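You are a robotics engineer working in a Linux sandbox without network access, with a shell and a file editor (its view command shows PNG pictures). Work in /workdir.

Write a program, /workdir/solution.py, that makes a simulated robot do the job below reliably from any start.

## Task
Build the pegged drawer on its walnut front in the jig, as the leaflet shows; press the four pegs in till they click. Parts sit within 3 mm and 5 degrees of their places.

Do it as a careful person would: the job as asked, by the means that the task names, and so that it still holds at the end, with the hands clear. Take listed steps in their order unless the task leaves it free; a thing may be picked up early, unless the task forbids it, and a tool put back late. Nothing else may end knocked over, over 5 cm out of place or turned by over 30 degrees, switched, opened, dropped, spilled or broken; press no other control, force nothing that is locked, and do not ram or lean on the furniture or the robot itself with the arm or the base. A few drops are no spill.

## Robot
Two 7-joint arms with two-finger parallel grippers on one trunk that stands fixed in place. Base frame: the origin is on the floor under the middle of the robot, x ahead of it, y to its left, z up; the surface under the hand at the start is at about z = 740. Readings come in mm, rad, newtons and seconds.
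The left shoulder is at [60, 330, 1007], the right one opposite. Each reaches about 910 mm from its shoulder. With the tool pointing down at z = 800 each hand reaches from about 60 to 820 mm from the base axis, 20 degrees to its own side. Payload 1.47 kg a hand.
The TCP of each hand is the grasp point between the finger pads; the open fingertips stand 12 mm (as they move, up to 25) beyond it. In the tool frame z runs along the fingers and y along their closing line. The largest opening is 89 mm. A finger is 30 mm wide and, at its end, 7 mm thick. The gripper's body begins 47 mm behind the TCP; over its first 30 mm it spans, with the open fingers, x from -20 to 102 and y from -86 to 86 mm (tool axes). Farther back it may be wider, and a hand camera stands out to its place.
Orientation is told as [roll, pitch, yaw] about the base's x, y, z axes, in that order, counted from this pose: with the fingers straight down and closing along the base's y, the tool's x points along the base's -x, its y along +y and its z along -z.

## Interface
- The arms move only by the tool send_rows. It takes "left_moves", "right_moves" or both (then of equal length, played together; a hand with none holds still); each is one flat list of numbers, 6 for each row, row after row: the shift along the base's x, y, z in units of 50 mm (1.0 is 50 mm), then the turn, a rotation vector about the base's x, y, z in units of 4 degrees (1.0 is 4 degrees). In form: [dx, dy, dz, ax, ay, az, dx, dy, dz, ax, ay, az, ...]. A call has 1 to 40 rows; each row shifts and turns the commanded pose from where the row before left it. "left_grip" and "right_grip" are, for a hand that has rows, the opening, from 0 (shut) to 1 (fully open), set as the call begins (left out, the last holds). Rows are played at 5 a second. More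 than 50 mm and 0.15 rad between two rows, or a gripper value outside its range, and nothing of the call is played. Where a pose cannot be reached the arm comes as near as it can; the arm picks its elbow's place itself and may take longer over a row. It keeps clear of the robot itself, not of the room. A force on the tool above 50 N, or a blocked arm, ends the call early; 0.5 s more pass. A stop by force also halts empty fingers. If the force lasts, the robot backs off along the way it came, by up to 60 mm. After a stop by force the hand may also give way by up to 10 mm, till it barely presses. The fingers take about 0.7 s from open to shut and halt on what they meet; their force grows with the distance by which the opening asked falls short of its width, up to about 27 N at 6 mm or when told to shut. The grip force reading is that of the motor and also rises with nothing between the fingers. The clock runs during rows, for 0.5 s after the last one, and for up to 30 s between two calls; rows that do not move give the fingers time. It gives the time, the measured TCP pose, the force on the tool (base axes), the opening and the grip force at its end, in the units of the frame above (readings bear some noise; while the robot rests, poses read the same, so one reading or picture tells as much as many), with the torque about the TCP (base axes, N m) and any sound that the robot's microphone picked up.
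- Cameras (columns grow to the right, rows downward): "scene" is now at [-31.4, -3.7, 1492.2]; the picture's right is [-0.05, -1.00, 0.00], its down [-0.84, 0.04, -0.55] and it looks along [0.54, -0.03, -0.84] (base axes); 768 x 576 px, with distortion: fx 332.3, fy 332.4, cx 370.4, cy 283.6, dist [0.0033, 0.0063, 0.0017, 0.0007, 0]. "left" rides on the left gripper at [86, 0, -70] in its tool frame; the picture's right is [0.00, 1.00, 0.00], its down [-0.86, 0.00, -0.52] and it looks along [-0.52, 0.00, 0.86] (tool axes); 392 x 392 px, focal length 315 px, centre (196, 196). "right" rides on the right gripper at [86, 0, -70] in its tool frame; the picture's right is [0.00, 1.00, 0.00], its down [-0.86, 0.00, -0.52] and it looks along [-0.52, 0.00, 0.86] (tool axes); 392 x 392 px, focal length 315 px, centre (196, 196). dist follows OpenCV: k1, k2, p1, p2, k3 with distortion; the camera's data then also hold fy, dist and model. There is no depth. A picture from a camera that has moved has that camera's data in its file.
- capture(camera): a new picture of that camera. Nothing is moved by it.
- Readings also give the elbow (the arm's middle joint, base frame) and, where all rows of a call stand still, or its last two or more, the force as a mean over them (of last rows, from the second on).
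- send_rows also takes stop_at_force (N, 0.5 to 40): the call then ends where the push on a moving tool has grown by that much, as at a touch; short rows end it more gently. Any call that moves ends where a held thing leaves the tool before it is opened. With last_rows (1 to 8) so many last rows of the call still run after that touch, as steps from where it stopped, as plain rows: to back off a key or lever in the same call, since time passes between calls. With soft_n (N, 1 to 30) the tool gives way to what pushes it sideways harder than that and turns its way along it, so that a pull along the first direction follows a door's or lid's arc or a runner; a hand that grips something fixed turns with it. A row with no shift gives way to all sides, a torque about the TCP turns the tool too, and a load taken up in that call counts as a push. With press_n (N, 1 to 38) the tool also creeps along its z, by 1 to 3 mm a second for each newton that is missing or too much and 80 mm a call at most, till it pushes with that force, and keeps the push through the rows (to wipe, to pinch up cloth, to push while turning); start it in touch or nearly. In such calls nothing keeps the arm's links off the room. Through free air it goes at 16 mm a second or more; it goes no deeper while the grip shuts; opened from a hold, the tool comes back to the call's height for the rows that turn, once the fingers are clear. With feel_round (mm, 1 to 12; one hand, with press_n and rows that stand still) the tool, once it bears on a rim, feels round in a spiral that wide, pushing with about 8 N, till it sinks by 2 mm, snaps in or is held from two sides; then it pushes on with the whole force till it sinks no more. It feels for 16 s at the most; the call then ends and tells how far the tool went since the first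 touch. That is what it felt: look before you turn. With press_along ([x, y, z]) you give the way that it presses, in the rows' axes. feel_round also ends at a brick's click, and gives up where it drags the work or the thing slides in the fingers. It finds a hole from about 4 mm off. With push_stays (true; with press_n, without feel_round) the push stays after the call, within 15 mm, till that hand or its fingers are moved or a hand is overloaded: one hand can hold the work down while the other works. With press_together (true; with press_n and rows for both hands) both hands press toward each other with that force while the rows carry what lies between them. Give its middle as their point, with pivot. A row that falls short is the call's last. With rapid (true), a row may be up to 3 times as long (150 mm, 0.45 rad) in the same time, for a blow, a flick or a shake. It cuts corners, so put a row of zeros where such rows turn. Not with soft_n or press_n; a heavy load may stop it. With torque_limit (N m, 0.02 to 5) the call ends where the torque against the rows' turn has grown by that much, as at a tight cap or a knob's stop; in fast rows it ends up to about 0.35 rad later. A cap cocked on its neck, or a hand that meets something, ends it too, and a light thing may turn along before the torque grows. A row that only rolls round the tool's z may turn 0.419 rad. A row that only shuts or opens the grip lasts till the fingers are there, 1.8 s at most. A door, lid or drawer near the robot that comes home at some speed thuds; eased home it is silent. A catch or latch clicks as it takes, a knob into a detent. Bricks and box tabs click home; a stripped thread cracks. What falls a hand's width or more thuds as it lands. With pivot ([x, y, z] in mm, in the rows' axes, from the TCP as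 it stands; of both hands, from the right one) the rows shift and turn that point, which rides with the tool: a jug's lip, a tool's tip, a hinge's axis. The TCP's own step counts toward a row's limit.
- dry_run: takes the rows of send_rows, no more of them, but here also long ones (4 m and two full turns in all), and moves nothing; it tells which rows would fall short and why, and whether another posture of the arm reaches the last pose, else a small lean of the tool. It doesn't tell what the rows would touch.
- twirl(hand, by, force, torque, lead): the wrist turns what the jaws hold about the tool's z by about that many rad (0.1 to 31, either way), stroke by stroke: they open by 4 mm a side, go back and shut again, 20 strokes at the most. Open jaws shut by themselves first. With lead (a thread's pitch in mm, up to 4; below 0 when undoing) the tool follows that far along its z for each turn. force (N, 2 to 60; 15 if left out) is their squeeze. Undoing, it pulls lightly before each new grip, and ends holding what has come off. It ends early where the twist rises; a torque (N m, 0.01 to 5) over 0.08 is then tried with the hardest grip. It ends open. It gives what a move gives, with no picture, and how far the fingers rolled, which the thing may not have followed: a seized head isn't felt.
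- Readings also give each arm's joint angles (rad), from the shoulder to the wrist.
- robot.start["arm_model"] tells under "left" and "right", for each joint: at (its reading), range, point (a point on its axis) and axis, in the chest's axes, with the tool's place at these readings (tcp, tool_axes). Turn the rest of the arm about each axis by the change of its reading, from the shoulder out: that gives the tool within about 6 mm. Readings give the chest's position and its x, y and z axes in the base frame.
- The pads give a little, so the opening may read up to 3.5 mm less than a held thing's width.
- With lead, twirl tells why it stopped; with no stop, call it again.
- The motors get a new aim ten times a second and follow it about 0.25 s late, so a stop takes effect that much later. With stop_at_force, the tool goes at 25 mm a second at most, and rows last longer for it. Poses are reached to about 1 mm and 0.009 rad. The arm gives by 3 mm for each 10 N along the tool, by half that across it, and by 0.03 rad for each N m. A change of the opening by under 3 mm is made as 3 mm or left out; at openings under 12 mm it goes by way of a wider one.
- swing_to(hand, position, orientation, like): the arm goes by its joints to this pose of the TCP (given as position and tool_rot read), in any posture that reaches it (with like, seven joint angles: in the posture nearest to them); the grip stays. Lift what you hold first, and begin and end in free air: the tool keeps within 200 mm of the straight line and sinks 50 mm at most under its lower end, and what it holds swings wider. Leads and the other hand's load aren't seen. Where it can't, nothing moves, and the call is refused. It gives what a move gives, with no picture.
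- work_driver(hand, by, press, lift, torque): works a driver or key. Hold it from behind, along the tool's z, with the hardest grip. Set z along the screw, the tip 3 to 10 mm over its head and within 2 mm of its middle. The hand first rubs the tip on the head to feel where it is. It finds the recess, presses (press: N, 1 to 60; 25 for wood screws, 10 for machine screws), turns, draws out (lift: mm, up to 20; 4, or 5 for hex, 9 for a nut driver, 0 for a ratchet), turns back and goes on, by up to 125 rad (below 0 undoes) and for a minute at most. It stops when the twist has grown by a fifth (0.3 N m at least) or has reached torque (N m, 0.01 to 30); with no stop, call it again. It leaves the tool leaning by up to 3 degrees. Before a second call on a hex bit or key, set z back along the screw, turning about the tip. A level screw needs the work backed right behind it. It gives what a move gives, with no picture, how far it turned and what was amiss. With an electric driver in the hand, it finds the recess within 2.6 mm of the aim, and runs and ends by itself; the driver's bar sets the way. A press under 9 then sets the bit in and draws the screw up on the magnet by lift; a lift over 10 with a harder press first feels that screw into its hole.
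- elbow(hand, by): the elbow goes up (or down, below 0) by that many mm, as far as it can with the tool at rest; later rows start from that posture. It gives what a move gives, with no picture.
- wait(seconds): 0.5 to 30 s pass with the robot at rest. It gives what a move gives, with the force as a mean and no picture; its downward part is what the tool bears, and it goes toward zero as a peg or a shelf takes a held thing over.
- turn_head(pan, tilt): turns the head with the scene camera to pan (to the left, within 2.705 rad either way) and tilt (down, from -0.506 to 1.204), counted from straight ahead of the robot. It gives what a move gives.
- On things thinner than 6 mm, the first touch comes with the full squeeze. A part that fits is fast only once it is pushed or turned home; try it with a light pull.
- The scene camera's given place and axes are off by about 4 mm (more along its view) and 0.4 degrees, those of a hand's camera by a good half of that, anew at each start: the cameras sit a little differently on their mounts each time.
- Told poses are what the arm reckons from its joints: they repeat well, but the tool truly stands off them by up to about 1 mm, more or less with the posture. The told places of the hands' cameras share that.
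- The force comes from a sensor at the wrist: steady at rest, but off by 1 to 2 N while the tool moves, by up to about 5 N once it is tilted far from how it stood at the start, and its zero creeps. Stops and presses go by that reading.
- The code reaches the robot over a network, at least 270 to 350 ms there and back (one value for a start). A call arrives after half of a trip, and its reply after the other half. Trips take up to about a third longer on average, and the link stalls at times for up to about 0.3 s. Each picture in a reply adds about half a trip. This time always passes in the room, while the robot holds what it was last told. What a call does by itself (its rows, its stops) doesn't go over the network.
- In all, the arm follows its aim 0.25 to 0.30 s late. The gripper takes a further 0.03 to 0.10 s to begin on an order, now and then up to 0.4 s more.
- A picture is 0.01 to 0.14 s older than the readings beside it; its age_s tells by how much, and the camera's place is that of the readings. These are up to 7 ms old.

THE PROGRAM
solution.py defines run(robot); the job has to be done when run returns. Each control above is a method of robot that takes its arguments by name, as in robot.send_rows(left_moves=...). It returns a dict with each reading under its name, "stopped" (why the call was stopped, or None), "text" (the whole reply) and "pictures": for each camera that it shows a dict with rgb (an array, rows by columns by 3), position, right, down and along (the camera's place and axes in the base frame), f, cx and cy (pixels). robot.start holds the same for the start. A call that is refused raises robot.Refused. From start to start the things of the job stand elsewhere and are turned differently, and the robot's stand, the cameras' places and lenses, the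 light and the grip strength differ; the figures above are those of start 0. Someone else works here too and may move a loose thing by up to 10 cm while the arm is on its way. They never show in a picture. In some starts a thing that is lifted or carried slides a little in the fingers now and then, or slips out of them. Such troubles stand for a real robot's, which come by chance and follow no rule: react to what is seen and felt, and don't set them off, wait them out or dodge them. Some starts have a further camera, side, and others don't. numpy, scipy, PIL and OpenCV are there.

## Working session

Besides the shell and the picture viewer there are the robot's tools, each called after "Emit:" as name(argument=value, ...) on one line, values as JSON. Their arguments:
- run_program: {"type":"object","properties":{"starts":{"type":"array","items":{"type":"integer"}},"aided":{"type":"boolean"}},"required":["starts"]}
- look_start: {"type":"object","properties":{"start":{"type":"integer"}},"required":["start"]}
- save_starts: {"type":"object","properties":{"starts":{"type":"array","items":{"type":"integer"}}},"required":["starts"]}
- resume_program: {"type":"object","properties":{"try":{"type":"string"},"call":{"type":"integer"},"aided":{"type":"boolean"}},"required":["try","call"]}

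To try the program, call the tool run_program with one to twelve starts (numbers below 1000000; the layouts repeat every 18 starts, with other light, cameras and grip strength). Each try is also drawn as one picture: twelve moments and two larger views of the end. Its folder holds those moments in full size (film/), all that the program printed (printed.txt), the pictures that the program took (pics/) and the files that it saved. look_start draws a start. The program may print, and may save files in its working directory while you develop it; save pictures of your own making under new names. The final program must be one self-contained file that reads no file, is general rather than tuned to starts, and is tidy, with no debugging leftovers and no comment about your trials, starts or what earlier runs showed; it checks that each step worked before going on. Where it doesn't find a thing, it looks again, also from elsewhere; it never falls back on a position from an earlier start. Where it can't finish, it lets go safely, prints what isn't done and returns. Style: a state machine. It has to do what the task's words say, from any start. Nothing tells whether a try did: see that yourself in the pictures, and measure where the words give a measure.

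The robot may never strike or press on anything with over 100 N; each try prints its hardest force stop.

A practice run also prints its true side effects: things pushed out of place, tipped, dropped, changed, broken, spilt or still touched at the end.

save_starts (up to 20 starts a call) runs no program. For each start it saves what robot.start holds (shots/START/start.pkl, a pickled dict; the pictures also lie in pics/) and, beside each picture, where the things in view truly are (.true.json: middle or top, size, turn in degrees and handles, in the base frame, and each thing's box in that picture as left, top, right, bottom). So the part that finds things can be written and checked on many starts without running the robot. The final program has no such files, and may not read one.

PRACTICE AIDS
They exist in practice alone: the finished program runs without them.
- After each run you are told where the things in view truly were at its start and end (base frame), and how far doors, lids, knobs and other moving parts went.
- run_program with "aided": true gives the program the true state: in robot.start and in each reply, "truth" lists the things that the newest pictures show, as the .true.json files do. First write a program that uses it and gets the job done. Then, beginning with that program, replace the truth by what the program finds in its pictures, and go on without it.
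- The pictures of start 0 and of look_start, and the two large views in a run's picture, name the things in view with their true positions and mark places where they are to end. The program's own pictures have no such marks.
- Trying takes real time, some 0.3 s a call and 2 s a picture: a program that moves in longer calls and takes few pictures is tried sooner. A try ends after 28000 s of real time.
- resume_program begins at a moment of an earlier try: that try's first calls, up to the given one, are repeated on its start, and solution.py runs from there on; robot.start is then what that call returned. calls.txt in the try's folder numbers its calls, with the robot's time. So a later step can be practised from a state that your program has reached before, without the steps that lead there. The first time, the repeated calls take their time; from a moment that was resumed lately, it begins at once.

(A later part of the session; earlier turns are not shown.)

```bash
cd /workdir && cat > dev/log.sh <<'EOF'
#!/bin/bash
# log.sh start [all|pattern]: the last log of that start
d=$(ls -d /workdir/runs/*_start$1 | tail -1); echo $d
if [ -z "$2" ]; then grep -v "^  " $d/log.txt; else grep -E "$2" $d/log.txt; fi | cut -c1-${W:-200} | sed 's/  */ /g; s/\[ /[/g'
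EOF
chmod +x dev/log.sh; dev/log.sh 10
```

```text
/workdir/runs/014_start10
spot jig [432.84 -45.73 740. 0. 0. 0. ] 0.78
spot bottom stand [472.84 -355.73 740. 0. 0. 0. ] 0.89
spot side stand [472.84 239.27 740. 0. 0. 0. ] 0.93
spot rack [332.84 239.27 740. 0. 0. 0. ] 0.77
spot leaflet [581.84 175.27 740. 0. 0. 12. ] 0.85
refit leaflet [593.95 188.44 740.42 -1.98 29.83 8.98] 0.80 254
refit front [422.28 -45.48 770.12 -0.05 -0.03 2.12] 0.71 167
```

```bash
cd /workdir; ls; ls src dev; wc -l src/*; cat src/a_geometry.py
```

```text
dev
pics
runs
shots
solution.py
src
start0
tmp
dev:
base.py
build.py
collect.py
geo.py
lib.py
log.sh
mont.py
recorder.py
truth.py
x_scan.py
x_settle.py

src:
a_geometry.py
b_vision.py
c_finding.py
d_arm.py
e_cell.py
f_job.py
  260 src/a_geometry.py
  235 src/b_vision.py
  108 src/c_finding.py
  362 src/d_arm.py
  177 src/e_cell.py
  412 src/f_job.py
 1554 total
"""Build the pegged drawer on its front in the jig.

The parts are found in the head camera's picture and then measured by fitting their edges in the
pictures of the hand cameras. While one hand seats a part, the other one watches the joint.
Lengths are in mm and forces in N; angles are in degrees unless a name says rad.
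"""
import enum
import functools
import itertools

import cv2
import numpy as np
from scipy.optimize import least_squares
from scipy.spatial import cKDTree
from scipy.spatial.transform import Rotation

X, Y, Z = np.eye(3)
TABLE = 740.0


class Trouble(Exception):
    """A step did not work as planned."""


# ---------------------------------------------------------------- geometry

def norm(vector):
    return np.linalg.norm(vector, axis=-1)


def unit(vector):
    return vector / np.maximum(norm(vector), 1e-9)[..., None]


def turn(vector):
    """The rotation matrix of a rotation vector in degrees."""
    return Rotation.from_rotvec(np.radians(vector)).as_matrix()


def turn_of(matrix):
    return np.degrees(Rotation.from_matrix(matrix).as_rotvec())


def turn_between(a, b):
    """The shortest rotation vector that takes direction a to direction b."""
    axis = np.cross(a, b)
    return unit(axis) * np.degrees(np.arctan2(norm(axis), np.dot(a, b)))


def angle_between(a, b):
    return np.degrees(np.arctan2(norm(np.cross(a, b)), np.dot(a, b)))


def heading(vector):
    return np.degrees(np.arctan2(vector[1], vector[0]))


def level(angle):
    """The level direction with that heading."""
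    return turn(angle * Z) @ X


def wrap(angle):
    return (angle + 180) % 360 - 180


def span(half, step):
    count = int(round(half / step))
    return np.arange(-count, count + 1) * step


class Pose:
    """A rigid placement with origin p and axes R. Calling it places points; adding shifts it."""

    def __init__(self, p=(0, 0, 0), R=None):
        self.p = np.array(p, float)
        self.R = np.eye(3) if R is None else np.array(R, float)

    def __call__(self, points):
        return np.asarray(points, float) @ self.R.T + self.p

    def __matmul__(self, other):
        return Pose(self(other.p), self.R @ other.R)

    def __add__(self, shift):
        return Pose(self.p + shift, self.R)

    def local(self, points):
        return (np.asarray(points, float) - self.p) @ self.R

    def inverse(self):
        return Pose(-self.p @ self.R, self.R.T)

    def turned(self, vector, about=None):
        about = self.p if about is None else about
        R = turn(vector)
        return Pose(about + R @ (self.p - about), R @ self.R)

    def stepped(self, step, frame):
        """This pose after a shift and turn (six numbers) along and about the axes of frame."""
        return self.turned(frame.R @ step[3:], frame.p) + frame.R @ step[:3]

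    def way_to(self, other):
        return other.p - self.p, turn_of(other.R @ self.R.T)

    def near(self, other, shift, angle):
        way = self.way_to(other)
        return norm(way[0]) <= shift and norm(way[1]) <= angle

    def blend(self, other, share):
        shift, rotation = self.way_to(other)
        return self.turned(share * rotation) + share * shift


def placed(point, yaw=0.0):
    return Pose(point, turn(yaw * Z))


def lattice(low, high, step):
    """Points on the faces of a box, at most step apart."""
    marks = [np.linspace(a, b, int(np.ceil((b - a) / step)) + 1) for a, b in zip(low, high)]
    points = np.stack(np.meshgrid(*marks), -1).reshape(-1, 3)
    return points[((points == low) | (points == high)).any(1)]


def circle(centre, radius):
    """Points and tangents of a level circle."""
    angles = np.linspace(0, 2 * np.pi, int(5 * radius), endpoint=False)
    out = np.stack([np.cos(angles), np.sin(angles), 0 * angles], 1)
    return centre + radius * out, np.cross(Z, out)


class Block:
    """A box (x0, x1, y0, y1, z0, z1) with disjoint boxes cut from it and holes (x, y, z, radius).

    Edges where the function vague is true are not looked for in pictures.
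    """

    def __init__(self, box, cuts=(), holes=(), vague=None):
        self.vague = vague
        self.boxes = np.array([box, *cuts], float).reshape(-1, 3, 2)
        self.low, self.high = self.boxes[0].T
        self.holes = np.array(holes, float).reshape(-1, 4)
        self.sampled = None

    def solid(self, points):
        within = ((points[..., None, :] > self.boxes[..., 0]) & (points[..., None, :] < self.boxes[..., 1])).all(-1)
        return within[..., 0] & ~within[..., 1:].any(-1)

    def edges(self, eye):
        """Points and tangents along the sharp edges."""
        if self.sampled is None:
            marks = [np.unique(self.boxes[:, k]) for k in range(3)]
            pieces = [circle(hole[:3], hole[3]) for hole in self.holes]
            for k in range(3):
                along, first, second = np.roll(np.eye(3), -k, 0)
                steps = np.arange(self.low[k] + 0.53, self.high[k], 1.0)[:, None] * along
                for a, b in itertools.product(marks[(k + 1) % 3], marks[(k + 2) % 3]):
                    points = steps + a * first + b * second
                    filled = sum(self.solid(points + 0.01 * (i * first + j * second)).astype(int)
                                 for i in (-1, 1) for j in (-1, 1))
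                    points = points[filled % 2 == 1]
                    pieces.append((points, 0 * points + along))
            points, tangents = (np.vstack(piece) for piece in zip(*pieces))
            sharp = ~self.vague(*points.T) if self.vague else slice(None)
            self.sampled = points[sharp], tangents[sharp]
        return self.sampled

    def passage(self, points, eye):
        """How far the sight line from each point to the eye runs through the material."""
        rays = eye - points
        rays = np.where(abs(rays) < 1e-9, 1e-9, rays)
        cross = (self.boxes[None] - points[:, None, :, None]) / rays[:, None, :, None]
        inside = (cross.max(3).min(2).clip(0, 1) - cross.min(3).max(2).clip(0, 1)).clip(0)
        return (inside[:, 0] - inside[:, 1:].sum(1)) * norm(rays)

    def distance(self, points):
        out = np.maximum(self.low - points, points - self.high)
        return norm(out.clip(0)) + out.max(-1).clip(None, 0)


class Turned:
    """A solid of revolution about z, given by the (z, radius) corners of its profile."""

    def __init__(self, profile, rims):
        self.heights, self.radii = np.array(profile, float).T
        self.low = np.array([-self.radii.max(), -self.radii.max(), self.heights[0]])
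        self.high = np.array([self.radii.max(), self.radii.max(), self.heights[-1]])
        self.rims = [circle(self.heights[i] * Z, self.radii[i]) for i in rims]

    def radius(self, height):
        return np.interp(height, self.heights, self.radii, left=0, right=0)

    def edges(self, eye):
        """Points and tangents along the rims and along the outline as the eye sees it."""
        heights = np.arange(self.low[2] + 0.5, self.high[2], 1.0)
        heights = heights[abs(self.radius(heights + 0.4) - self.radius(heights - 0.4)) < 0.1]
        across = self.radius(heights)[:, None] * unit(np.cross(Z, eye))
        pieces = self.rims + [(heights[:, None] * Z + way * across, 0 * across + Z) for way in (-1, 1)]
        return tuple(np.vstack(piece) for piece in zip(*pieces))

    def passage(self, points, eye):
        rays = unit(eye - points)
        reach = norm(self.high - self.low) / 2
        nearest = (((self.low + self.high) / 2 - points) * rays).sum(1)
        steps = nearest[:, None] + span(reach, 0.5)
        trail = points[:, None] + steps[..., None] * rays[:, None]
        return 0.5 * ((norm(trail[..., :2]) < self.radius(trail[..., 2]) - 0.1) & (steps > 0)).sum(1)

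    def distance(self, points):
        height = points[..., 2].clip(self.low[2], self.high[2])
        return np.hypot((norm(points[..., :2]) - self.radius(height)).clip(0), points[..., 2] - height)


class Body:
    """A shape at a pose."""

    def __init__(self, name, shape, pose=None):
        self.name, self.shape, self.pose = name, shape, pose

    def middle(self):
        return self.pose((self.shape.low + self.shape.high) / 2)

    def corners(self):
        return self.pose(list(itertools.product(*zip(self.shape.low, self.shape.high))))

    def distance(self, points):
        return self.shape.distance(self.pose.local(points))


# ---------------------------------------------------------------- the drawer's parts
# Each part's axes are those of the finished drawer: x toward the grooves, y along the front, z up.

PITCH = 107.5               # from the drawer's middle to the middle of a side
HOUSING_DEPTH = 9.0
SHOULDER = 161.0            # the height of a side under the back
PEG_LENGTH = 38.0
PEG_ROWS = (-15.0, 13.5)    # the pegs' places along x, from the middle of the front

FRONT = Block((-42, 42, -125, 125, -18, 0),
              [(-28.4, 38.4, way * PITCH - 7.9, way * PITCH + 7.9, -HOUSING_DEPTH, 0) for way in (-1, 1)]
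              + [(26.1, 31.9, 7.9 - PITCH, PITCH - 7.9, -6, 0)], [(-12, 0, 0, 12)], lambda x, y, z: z < -9.5)
SIDES = {way: Block((-33, 33, -7.5, 7.5, 0, 171),
                    [(-33, 21, -7.5, 7.5, SHOULDER, 171), (21, 27, *sorted((-7.5 * way, -1.5 * way)), 0, 171)],
                    [(row - 5, 0, SHOULDER, 4.3) for row in PEG_ROWS]) for way in (1, -1)}
BACK = Block((-29, 29, -122, 122, -15, 0),
             [(-25.6, 29, way * PITCH - 8.1, way * PITCH + 8.1, -15, -10) for way in (-1, 1)],
             [(row + 3, way * PITCH, z, 4.3) for row in PEG_ROWS for way in (-1, 1) for z in (0, -10)])
BOTTOM = Block((-2.5, 2.5, -105.5, 105.5, -89, 89))
PEG = Turned([(0, 3), (1.5, 4), (25, 4), (25.01, 6.5), (36.5, 6.5), (PEG_LENGTH, 5.5)], rims=(0, 3, 5))

# The fixtures have their origins on the table. The leaflet's origin is the middle of its foot.
JIG = Block((-66, 66, -155, 155, 0, 12))
JIG_BARS = [Block((-62, 62, -90, 90, 12, 24)), Block((-30, 30, -145, 145, 12, 24))]
SIDE_STAND = Block((-59, 47, -61.5, 61.5, 0, 30))
BOTTOM_STAND = Block((-24, 24, -120, 120, 0, 30))
RACK_HOLES = (-54, -18, 18, 54)
RACK = Block((-20, 20, -75.5, 75.5, 0, 24), holes=[(0, y, 24, 4.3) for y in RACK_HOLES])
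LEAFLET = Block((0, 4, -210, 210, 0, 306))
LEAFLET_PROP = Block((110, 193, -210, 210, 0, 190))
```

```bash
cd /workdir; cat src/b_vision.py src/c_finding.py
```

```text
# ---------------------------------------------------------------- pictures

class View:
    """A picture with its camera. Pixel centres lie at whole numbers."""

    def __init__(self, picture, mount=None, screens=()):
        self.pose = Pose(picture['position'], Rotation.from_matrix(
            np.array([picture['right'], picture['down'], picture['along']]).T).as_matrix())
        if mount is not None:
            self.pose = self.pose @ mount
        self.focal = np.array([picture['f'], picture.get('fy', picture['f'])])
        self.centre = np.array([picture['cx'], picture['cy']]) - 0.5
        self.screens = list(screens)
        image = np.ascontiguousarray(picture['rgb'])
        if picture.get('dist') is not None:
            lens = np.array([[self.focal[0], 0, self.centre[0]], [0, self.focal[1], self.centre[1]], [0, 0, 1]])
            image = cv2.undistort(image, lens, np.array(picture['dist'], float))
        self.image = image.astype(np.float32)
        self.size = np.array(image.shape[1::-1])
        self.slopes, self.colours = {}, None

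    def project(self, points):
        local = self.pose.local(points)
        return self.centre + self.focal * local[..., :2] / np.maximum(local[..., 2:], 1)

    def ray(self, pixels):
        flat = (np.asarray(pixels, float) - self.centre) / self.focal
        return unit(np.concatenate([flat, np.ones_like(flat[..., :1])], -1)) @ self.pose.R.T

    def land(self, pixels, height):
        """Where the pixels' rays meet that height."""
        rays = self.ray(pixels)
        return self.pose.p + rays * (height - self.pose.p[2]) / rays[..., 2:]

    def frames(self, points, margin=3):
        pixels = self.project(points)
        return ((pixels > margin) & (pixels < self.size - 1 - margin)).all(-1) & (self.pose.local(points)[..., 2] > 20)

    def shows(self, points, bodies):
        """Which points lie in the picture with none of the bodies or grippers before them."""
        shown = self.frames(points)
        shown[shown] = in_sight(points[shown], self.pose.p, [*bodies, *self.screens])
        return shown

    def contrast(self, pixels, normals, blur):
        """How sharply the colour changes at the pixels along the normals."""
        if blur not in self.slopes:
            smooth = cv2.GaussianBlur(self.image, (0, 0), blur)
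            self.slopes[blur] = [cv2.Scharr(smooth, -1, *way, scale=np.hypot(blur, 0.7) / 32) for way in ((1, 0), (0, 1))]
        across, down = (sample(slope, pixels, cv2.INTER_CUBIC) for slope in self.slopes[blur])
        return norm(across * normals[..., :1] + down * normals[..., 1:])

    def grain(self, pixels):
        """The least contrast that counts as an edge at these pixels."""
        return 0.2 * np.sqrt(sample(self.image, pixels).mean(-1) + 10)


def in_sight(points, eye, bodies):
    """Which points have none of the bodies between them and the eye."""
    free = np.ones(len(points), bool)
    if len(points):
        centre = points.mean(0)
        line, spread = np.linspace(centre, eye, 12), norm(points - centre).max() + norm(eye - centre) / 22
        for body in bodies:
            if body.distance(line).min() < spread:
                free[free] = body.shape.passage(body.pose.local(points[free]), body.pose.local(eye)) < 0.6
    return free


def sample(image, pixels, method=cv2.INTER_LINEAR):
    flat = np.asarray(pixels, np.float32).reshape(-1, 2)
    padded = np.resize(flat, (len(flat) // 1024 + 1, 1024, 2))
    values = cv2.remap(image, padded, None, method)
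    return values.reshape(-1, *image.shape[2:])[:len(flat)].reshape(*pixels.shape[:-1], *image.shape[2:])


def picture_normals(view, points, tangents):
    along = view.project(points + 0.5 * tangents) - view.project(points - 0.5 * tangents)
    return unit(along)[..., ::-1] * (-1, 1), norm(along)


def outline(view, body, others=(), spacing=2.5):
    """Points and tangents of the body's edges that the view shows, clear of one another."""
    points, tangents = body.shape.edges(body.pose.local(view.pose.p))
    points, tangents = body.pose(points), tangents @ body.pose.R.T
    shown = view.shows(points, [body] + [other for other in others if other is not body])
    points, tangents = points[shown], tangents[shown]
    if len(points) < 2:
        return points, tangents
    pixels = view.project(points)
    normals, _ = picture_normals(view, points, tangents)
    keep = np.ones(len(points), bool)
    i, j = cKDTree(pixels).query_pairs(2.2, output_type='ndarray').T
    crowded = abs(((pixels[i] - pixels[j]) * normals[i]).sum(1)) > 0.7
    keep[i[crowded]] = keep[j[crowded]] = False
    _, first = np.unique(np.floor(pixels[keep] / spacing), axis=0, return_index=True)
    return points[keep][first], tangents[keep][first]


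def edge_offsets(view, points, tangents, reach):
    """For each point, the normal in the picture and how far along it the best edge lies (nan: none)."""
    normals, _ = picture_normals(view, points, tangents)
    steps = span(reach + 0.5, 0.5)
    trail = view.project(points)[:, None] + steps[:, None] * normals[:, None]
    sideways = normals[:, None, ::-1] * (1, -1)
    profile = sum(view.contrast(trail + k * sideways, normals[:, None], 0.7) for k in (-1, 0, 1)) / 3
    profile /= view.grain(trail).mean(1, keepdims=True)
    before, here, after = profile[:, :-2], profile[:, 1:-1], profile[:, 2:]
    merit = np.sqrt(here) * np.exp(-(steps[1:-1] / reach) ** 2) * ((here >= before) & (here > after) & (here > 1))
    best = np.arange(len(points)), merit.argmax(1)
    bend = np.minimum(before[best] - 2 * here[best] + after[best], -1e-9)
    offsets = steps[1:-1][best[1]] + 0.25 * (before[best] - after[best]) / bend
    return normals, np.where(merit[best] > 0, offsets, np.nan), here[best]


def agreement(views, body, others=()):
    """The share of the body's visible edges that the pictures confirm, and the number of points tried."""
    offsets = np.concatenate([edge_offsets(view, *outline(view, body, others), 1.5)[1] for view in views])
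    return (np.mean(abs(offsets) < 0.8) if len(offsets) else 0.0), len(offsets)


def search(views, body, others, frame, ranges):
    """Move the body to the best of a grid of poses; ranges gives (half width, step) for axes 0..5 of frame."""
    steps = np.zeros((1, 6))
    for axis, (half, step) in ranges.items():
        steps = (steps[:, None] + span(half, step)[:, None] * np.eye(6)[axis]).reshape(-1, 6)
    turns = turn(steps[:, 3:] @ frame.R.T)
    score = np.zeros(len(steps))
    for view in views:
        points, tangents = outline(view, body, others)
        if not len(points):
            continue
        thinned = slice(None, None, len(points) // 250 + 1)
        points, tangents = points[thinned], tangents[thinned]
        normals, _ = picture_normals(view, points, tangents)
        for chunk in np.array_split(np.arange(len(steps)), len(steps) // 1000 + 1):
            moved = (points - frame.p) @ turns[chunk].transpose(0, 2, 1) + frame(steps[chunk, :3])[:, None]
            pixels = view.project(moved)
            contrast = view.contrast(pixels, normals, 1.2) / view.grain(pixels)
            score[chunk] += thinned.step * (contrast / (contrast + 4)).sum(1)
    body.pose = body.pose.stepped(steps[score.argmax()], frame)


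POSTURE_PLAY = np.array([0.5, 0.5, 0.5, 0.1, 0.1, 0.1])
MOUNT_PLAY = np.array([3, 3, 3, 0.4, 0.4, 0.4])


def adjust(views, freedom, others=(), reaches=(4, 3, 2, 1.5, 1.5), mount_play=MOUNT_PLAY * 1e-3):
    """Fit bodies and cameras to the edges in the pictures; returns the shift common to the cameras.

    freedom maps each body to a frame and to how far it may be off along and about that frame's axes.
    """
    bodies = list(freedom)
    scenery = bodies + [other for other in others if other not in freedom]
    play = np.concatenate([freedom[body][1] for body in bodies] + [POSTURE_PLAY] * len(views) + [mount_play])
    state = np.zeros(len(play))
    parts = state.reshape(-1, 6)
    starts = [thing.pose for thing in bodies + views]

    def leverage(pull, points, frame):
        return np.hstack([pull @ frame.R, np.radians(np.cross(points - frame.p, pull)) @ frame.R])

    for reach in reaches:
        rows, offsets, weights = [np.zeros((0, len(play)))], [[]], [[]]
        for (v, view), (b, body) in itertools.product(enumerate(views, len(bodies)), enumerate(bodies)):
            points, tangents = outline(view, body, scenery)
            normals, offset, contrast = edge_offsets(view, points, tangents, reach)
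            found = ~np.isnan(offset)
            points, normals = points[found], normals[found]
            pull = np.stack([((view.project(points + 0.5 * axis) - view.project(points - 0.5 * axis)) * normals).sum(1)
                             for axis in (X, Y, Z)], 1)
            row = np.zeros((len(points), len(parts), 6))
            frame = freedom[body][0]
            row[:, b] = leverage(pull, points, frame + frame.R @ parts[b, :3])
            row[:, v] = row[:, -1] = -leverage(pull, points, view.pose)
            rows.append(row.reshape(len(points), len(play)))
            offsets.append(offset[found])
            weights.append(contrast[found] / (contrast[found] + 3))
        rows, offsets, weights = np.vstack(rows), np.concatenate(offsets), np.concatenate(weights)
        change = np.zeros(len(play))
        for tolerance in reach * np.array([0.6, 0.4, 0.3, 0.25]):
            weighted = rows.T * (2 * weights / (1 + ((offsets - rows @ change) / tolerance) ** 2))
            change = np.linalg.solve(weighted @ rows + np.diag(play ** -2), weighted @ offsets - state / play ** 2)
        state += change
        for k, body in enumerate(bodies):
            body.pose = starts[k].stepped(parts[k], freedom[body][0])
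        for k, view in enumerate(views, len(bodies)):
            view.pose = starts[k].stepped(parts[k] + parts[-1], starts[k])
    return Pose(parts[-1, :3], turn(parts[-1, 3:]))


def calibrate(views, front, others=()):
    """Fit the front, and how the camera sits on its mount, to views of the front from several sides."""
    corners = front.corners()
    marks, frame = front.pose.local(corners), front.pose
    told, seen = [view.pose for view in views], []
    for view in views:
        front.pose = frame
        search([view], front, others, frame, {0: (25, 1.5), 1: (25, 1.5), 5: (3, 1.5)})
        search([view], front, others, front.pose, {0: (4, 0.8), 1: (4, 0.8), 2: (6, 1.5), 5: (1.5, 0.5)})
        adjust([view], {front: (front.pose, np.array([3, 3, 3, 0.3, 0.3, 1]))}, others, (3, 2, 1.5))
        seen.append(view.project(front.pose(marks)))
    play = np.concatenate([(20, 20, 1, 0.05, 0.05, 3), MOUNT_PLAY])

    def misses(state):
        front.pose = frame.stepped(state[:6], frame)
        for view, pose in zip(views, told):
            view.pose = pose.stepped(state[6:], pose)
        return np.concatenate([state / play] + [(view.project(front.pose(marks)) - pixels).ravel()
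                                                for view, pixels in zip(views, seen)])

    state = least_squares(misses, np.zeros(12), loss='soft_l1').x
    misses(state)
    rest = adjust(views, {front: (front.pose, play[:6])}, others, (3, 2, 1.5, 1.5), MOUNT_PLAY)
    return Pose(state[6:9], turn(state[9:])) @ rest


# ---------------------------------------------------------------- the gripper's outline

def fingertip(width):
    """How far the fingertips stand beyond the TCP at that opening."""
    return np.interp(width, (0, 27, 45, 58, 71, 80, 89), (25, 24.3, 22.8, 21, 18, 15.3, 12))


def gripper_boxes(width):
    """Boxes in the tool frame that cover the gripper, the camera's housing last."""
    tip, half = fingertip(width), width / 2
    finger = [(4, 7, tip - 5, tip), (10, 7, tip - 10, tip - 5), (15, 8, tip - 18, tip - 10), (15, 13, tip - 38, tip - 18)]
    boxes = [(-x, x, *sorted((way * half, way * (half + y))), z0, z1) for x, y, z0, z1 in finger for way in (-1, 1)]
    for way in (-1, 1):
        boxes.append((-20, 20, *sorted((way * (half + 2), way * (half + 26))), tip - 62, tip - 38))
        boxes.append((-20, 20, *sorted((way * 15, way * max(half + 42, 62))), -85, tip - 62))
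    return boxes + [(-40, 40, -60, 60, -160, -75), (40, 103, -24, 24, -110, -47)]


# ---------------------------------------------------------------- finding things by colour

# log(red / green) and log(blue / green), each less that of the table's green mat
COLOURS = {'mat': (0, 0), 'grey': (0.2, 0.13), 'maple': (0.32, -0.11), 'walnut': (0.52, -0.05), 'red': (1.2, 0)}


def colour_maps(view):
    """For each colour, how well each pixel matches it, from 0 to 1."""
    if view.colours is None:
        red, green, blue = np.log(cv2.GaussianBlur(view.image, (0, 0), 0.7) + 4).transpose(2, 0, 1)
        tones = np.stack([red - green, blue - green, green], -1)
        lit = tones[(green > 3.9) & (green < 5.4)]
        greenness = -np.maximum(lit[:, 0], lit[:, 1]) - lit[:, :2].mean(1)
        mat = np.median(lit[greenness > 0.75 * np.percentile(greenness, 96)], axis=0)
        tones -= mat
        misses = {name: norm(tones[..., :2] - colour) for name, colour in COLOURS.items()}
        darkness = np.clip(-tones[..., 2] / 0.6, 0, 1) * (tones[..., 1] > -0.1)
        misses['maple'] += 0.12 * darkness
        weights = {name: np.exp(-miss / 0.03) for name, miss in misses.items()}
        weights['walnut'] *= cv2.dilate(np.uint8(misses['red'] < 0.45), np.ones((9, 9))) == 0
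        total = sum(weights.values()) + np.exp(-0.25 / 0.03)
        bright = np.clip((tones[..., 2] + 2.0) / 0.5, 0, 1)
        view.colours = {name: np.float32(bright * weight / total) for name, weight in weights.items()}
    return view.colours


def covered(view, bodies, grow=1):
    """The pixels that the bodies and the grippers take up."""
    mask = np.zeros(view.image.shape[:2], np.uint8)
    for body in [*bodies, *view.screens]:
        points = body.pose(lattice(body.shape.low, body.shape.high, 40))
        points = points[view.pose.local(points)[:, 2] > 15]
        if len(points) > 2:
            cv2.fillConvexPoly(mask, cv2.convexHull(np.int32(view.project(points).round())), 1)
    return cv2.dilate(mask, np.ones((2 * grow + 1,) * 2, np.uint8)) > 0


def table_extent(view):
    """The least and the greatest x and y of the mat."""
    mat = cv2.morphologyEx(np.uint8(colour_maps(view)['mat'] > 0.9), cv2.MORPH_OPEN, np.ones((5, 5)))
    _, labels, stats, _ = cv2.connectedComponentsWithStats(mat)
    rows, columns = np.nonzero(labels == 1 + stats[1:, cv2.CC_STAT_AREA].argmax())
    return np.percentile(view.land(np.stack([columns, rows], 1), TABLE)[:, :2], (0.05, 99.95), axis=0)


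def grid(low, high, step):
    """Places on the table between two corners."""
    return np.stack(np.meshgrid(*(np.arange(a, b, step) for a, b in zip(low[:2], high[:2])), TABLE), -1).reshape(-1, 3)


def spot(view, pieces, yaws, spots, known=(), rim=9.0):
    """The best pose on the table for a thing made of (shape, pose, colour) pieces, and its score from 0 to 1.

    The score tells how well the pieces have their colours, and the table round the first piece has the mat's.
    """
    hidden = covered(view, known)
    maps = {name: np.where(hidden, np.float32(0.55), image) for name, image in colour_maps(view).items()}
    shape, pose, colour = pieces[0]
    corners = Body('', shape, pose).corners()
    low, high = corners.min(0), corners.max(0)
    probes = [pose(Body('', shape, Pose()).corners() * 0.7 + 0.15 * (shape.low + shape.high)) for shape, pose, _ in pieces]
    for (_, _, colour), points in zip(pieces[:1], probes):
        pixels = view.project(spots[:, None] + np.vstack([points, points.mean(0)]))
        spots = spots[view.frames(spots) & (sample(maps[colour] * ~hidden, pixels).max(1) > 0.5)]
    samples = []
    for shape, pose, colour in pieces:
        points = lattice(shape.low, shape.high, norm(shape.high - shape.low) / 14)
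        middle = (shape.low + shape.high) / 2
        points = points[shape.distance(points) < 1.5] if isinstance(shape, Turned) else points
        samples.append((pose(points), pose(middle + (points - middle) * (1 - 3 / (shape.high - shape.low))), colour))
    ring = lattice(low - rim, high + rim, norm(high - low) / 14)
    ring = ring[(ring[:, 2] == low[2] - rim) & ((ring[:, :2] <= low[:2] - rim) | (ring[:, :2] >= high[:2] + rim)).any(1)]
    samples.append((ring * (1, 1, 0), ring * (1, 1, 0), 'mat'))
    best = None, 0.0
    tiles = np.round(spots[:, :2] / 150)
    for tile, yaw in itertools.product(np.unique(tiles, axis=0), yaws):
        here = spots[(tiles == tile).all(1)]
        frame = placed(here.mean(0), yaw)
        eye = frame.local(view.pose.p)
        shares = {}
        for surface, inner, colour in samples:
            seen = np.all([shape.passage(pose.local(surface), pose.local(eye)) < 1 for shape, pose, _ in pieces], axis=0)
            if seen.any():
                points = here[:, None] + inner[seen][::seen.sum() // 60 + 1] @ frame.R.T
                shares.setdefault(colour, []).append(sample(maps[colour], view.project(points)).mean(1))
        scores = np.prod([np.mean(share, axis=0) for share in shares.values()], axis=0) ** (1 / len(shares))
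        if scores.max() > best[1]:
            best = placed(here[scores.argmax()], yaw), scores.max()
    return best


UPRIGHT = span(15, 5)
SIDE_SLOTS = {way: Pose((0, 35 * way, 6)) for way in (1, -1)}
RACK_SLOTS = [Pose((0, y, 4)) for y in RACK_HOLES]
BOTTOM_SLOT = Pose((0, 0, 95))
LEAFLET_LEAN = Pose(R=turn(30 * Y))
PEG_LYING = Pose((-19, 0, 3.8), turn(85 * Y))
LOOKS = {
    'jig': [(JIG, Pose(), 'maple'), (FRONT, Pose(30 * Z), 'walnut')] + [(bar, Pose(), 'grey') for bar in JIG_BARS],
    'bottom stand': [(BOTTOM_STAND, Pose(), 'grey'), (BOTTOM, BOTTOM_SLOT, 'maple')],
    'side stand': [(SIDE_STAND, Pose(), 'grey')] + [(SIDES[way], slot, 'maple') for way, slot in SIDE_SLOTS.items()],
    'rack': [(RACK, Pose(), 'grey')] + [(PEG, slot, 'walnut') for slot in RACK_SLOTS],
    'leaflet': [(LEAFLET, LEAFLET_LEAN, 'grey')],
    'back': [(BACK, Pose(15 * Z), 'maple')],
    'peg': [(PEG, PEG_LYING, 'walnut')],
}
```

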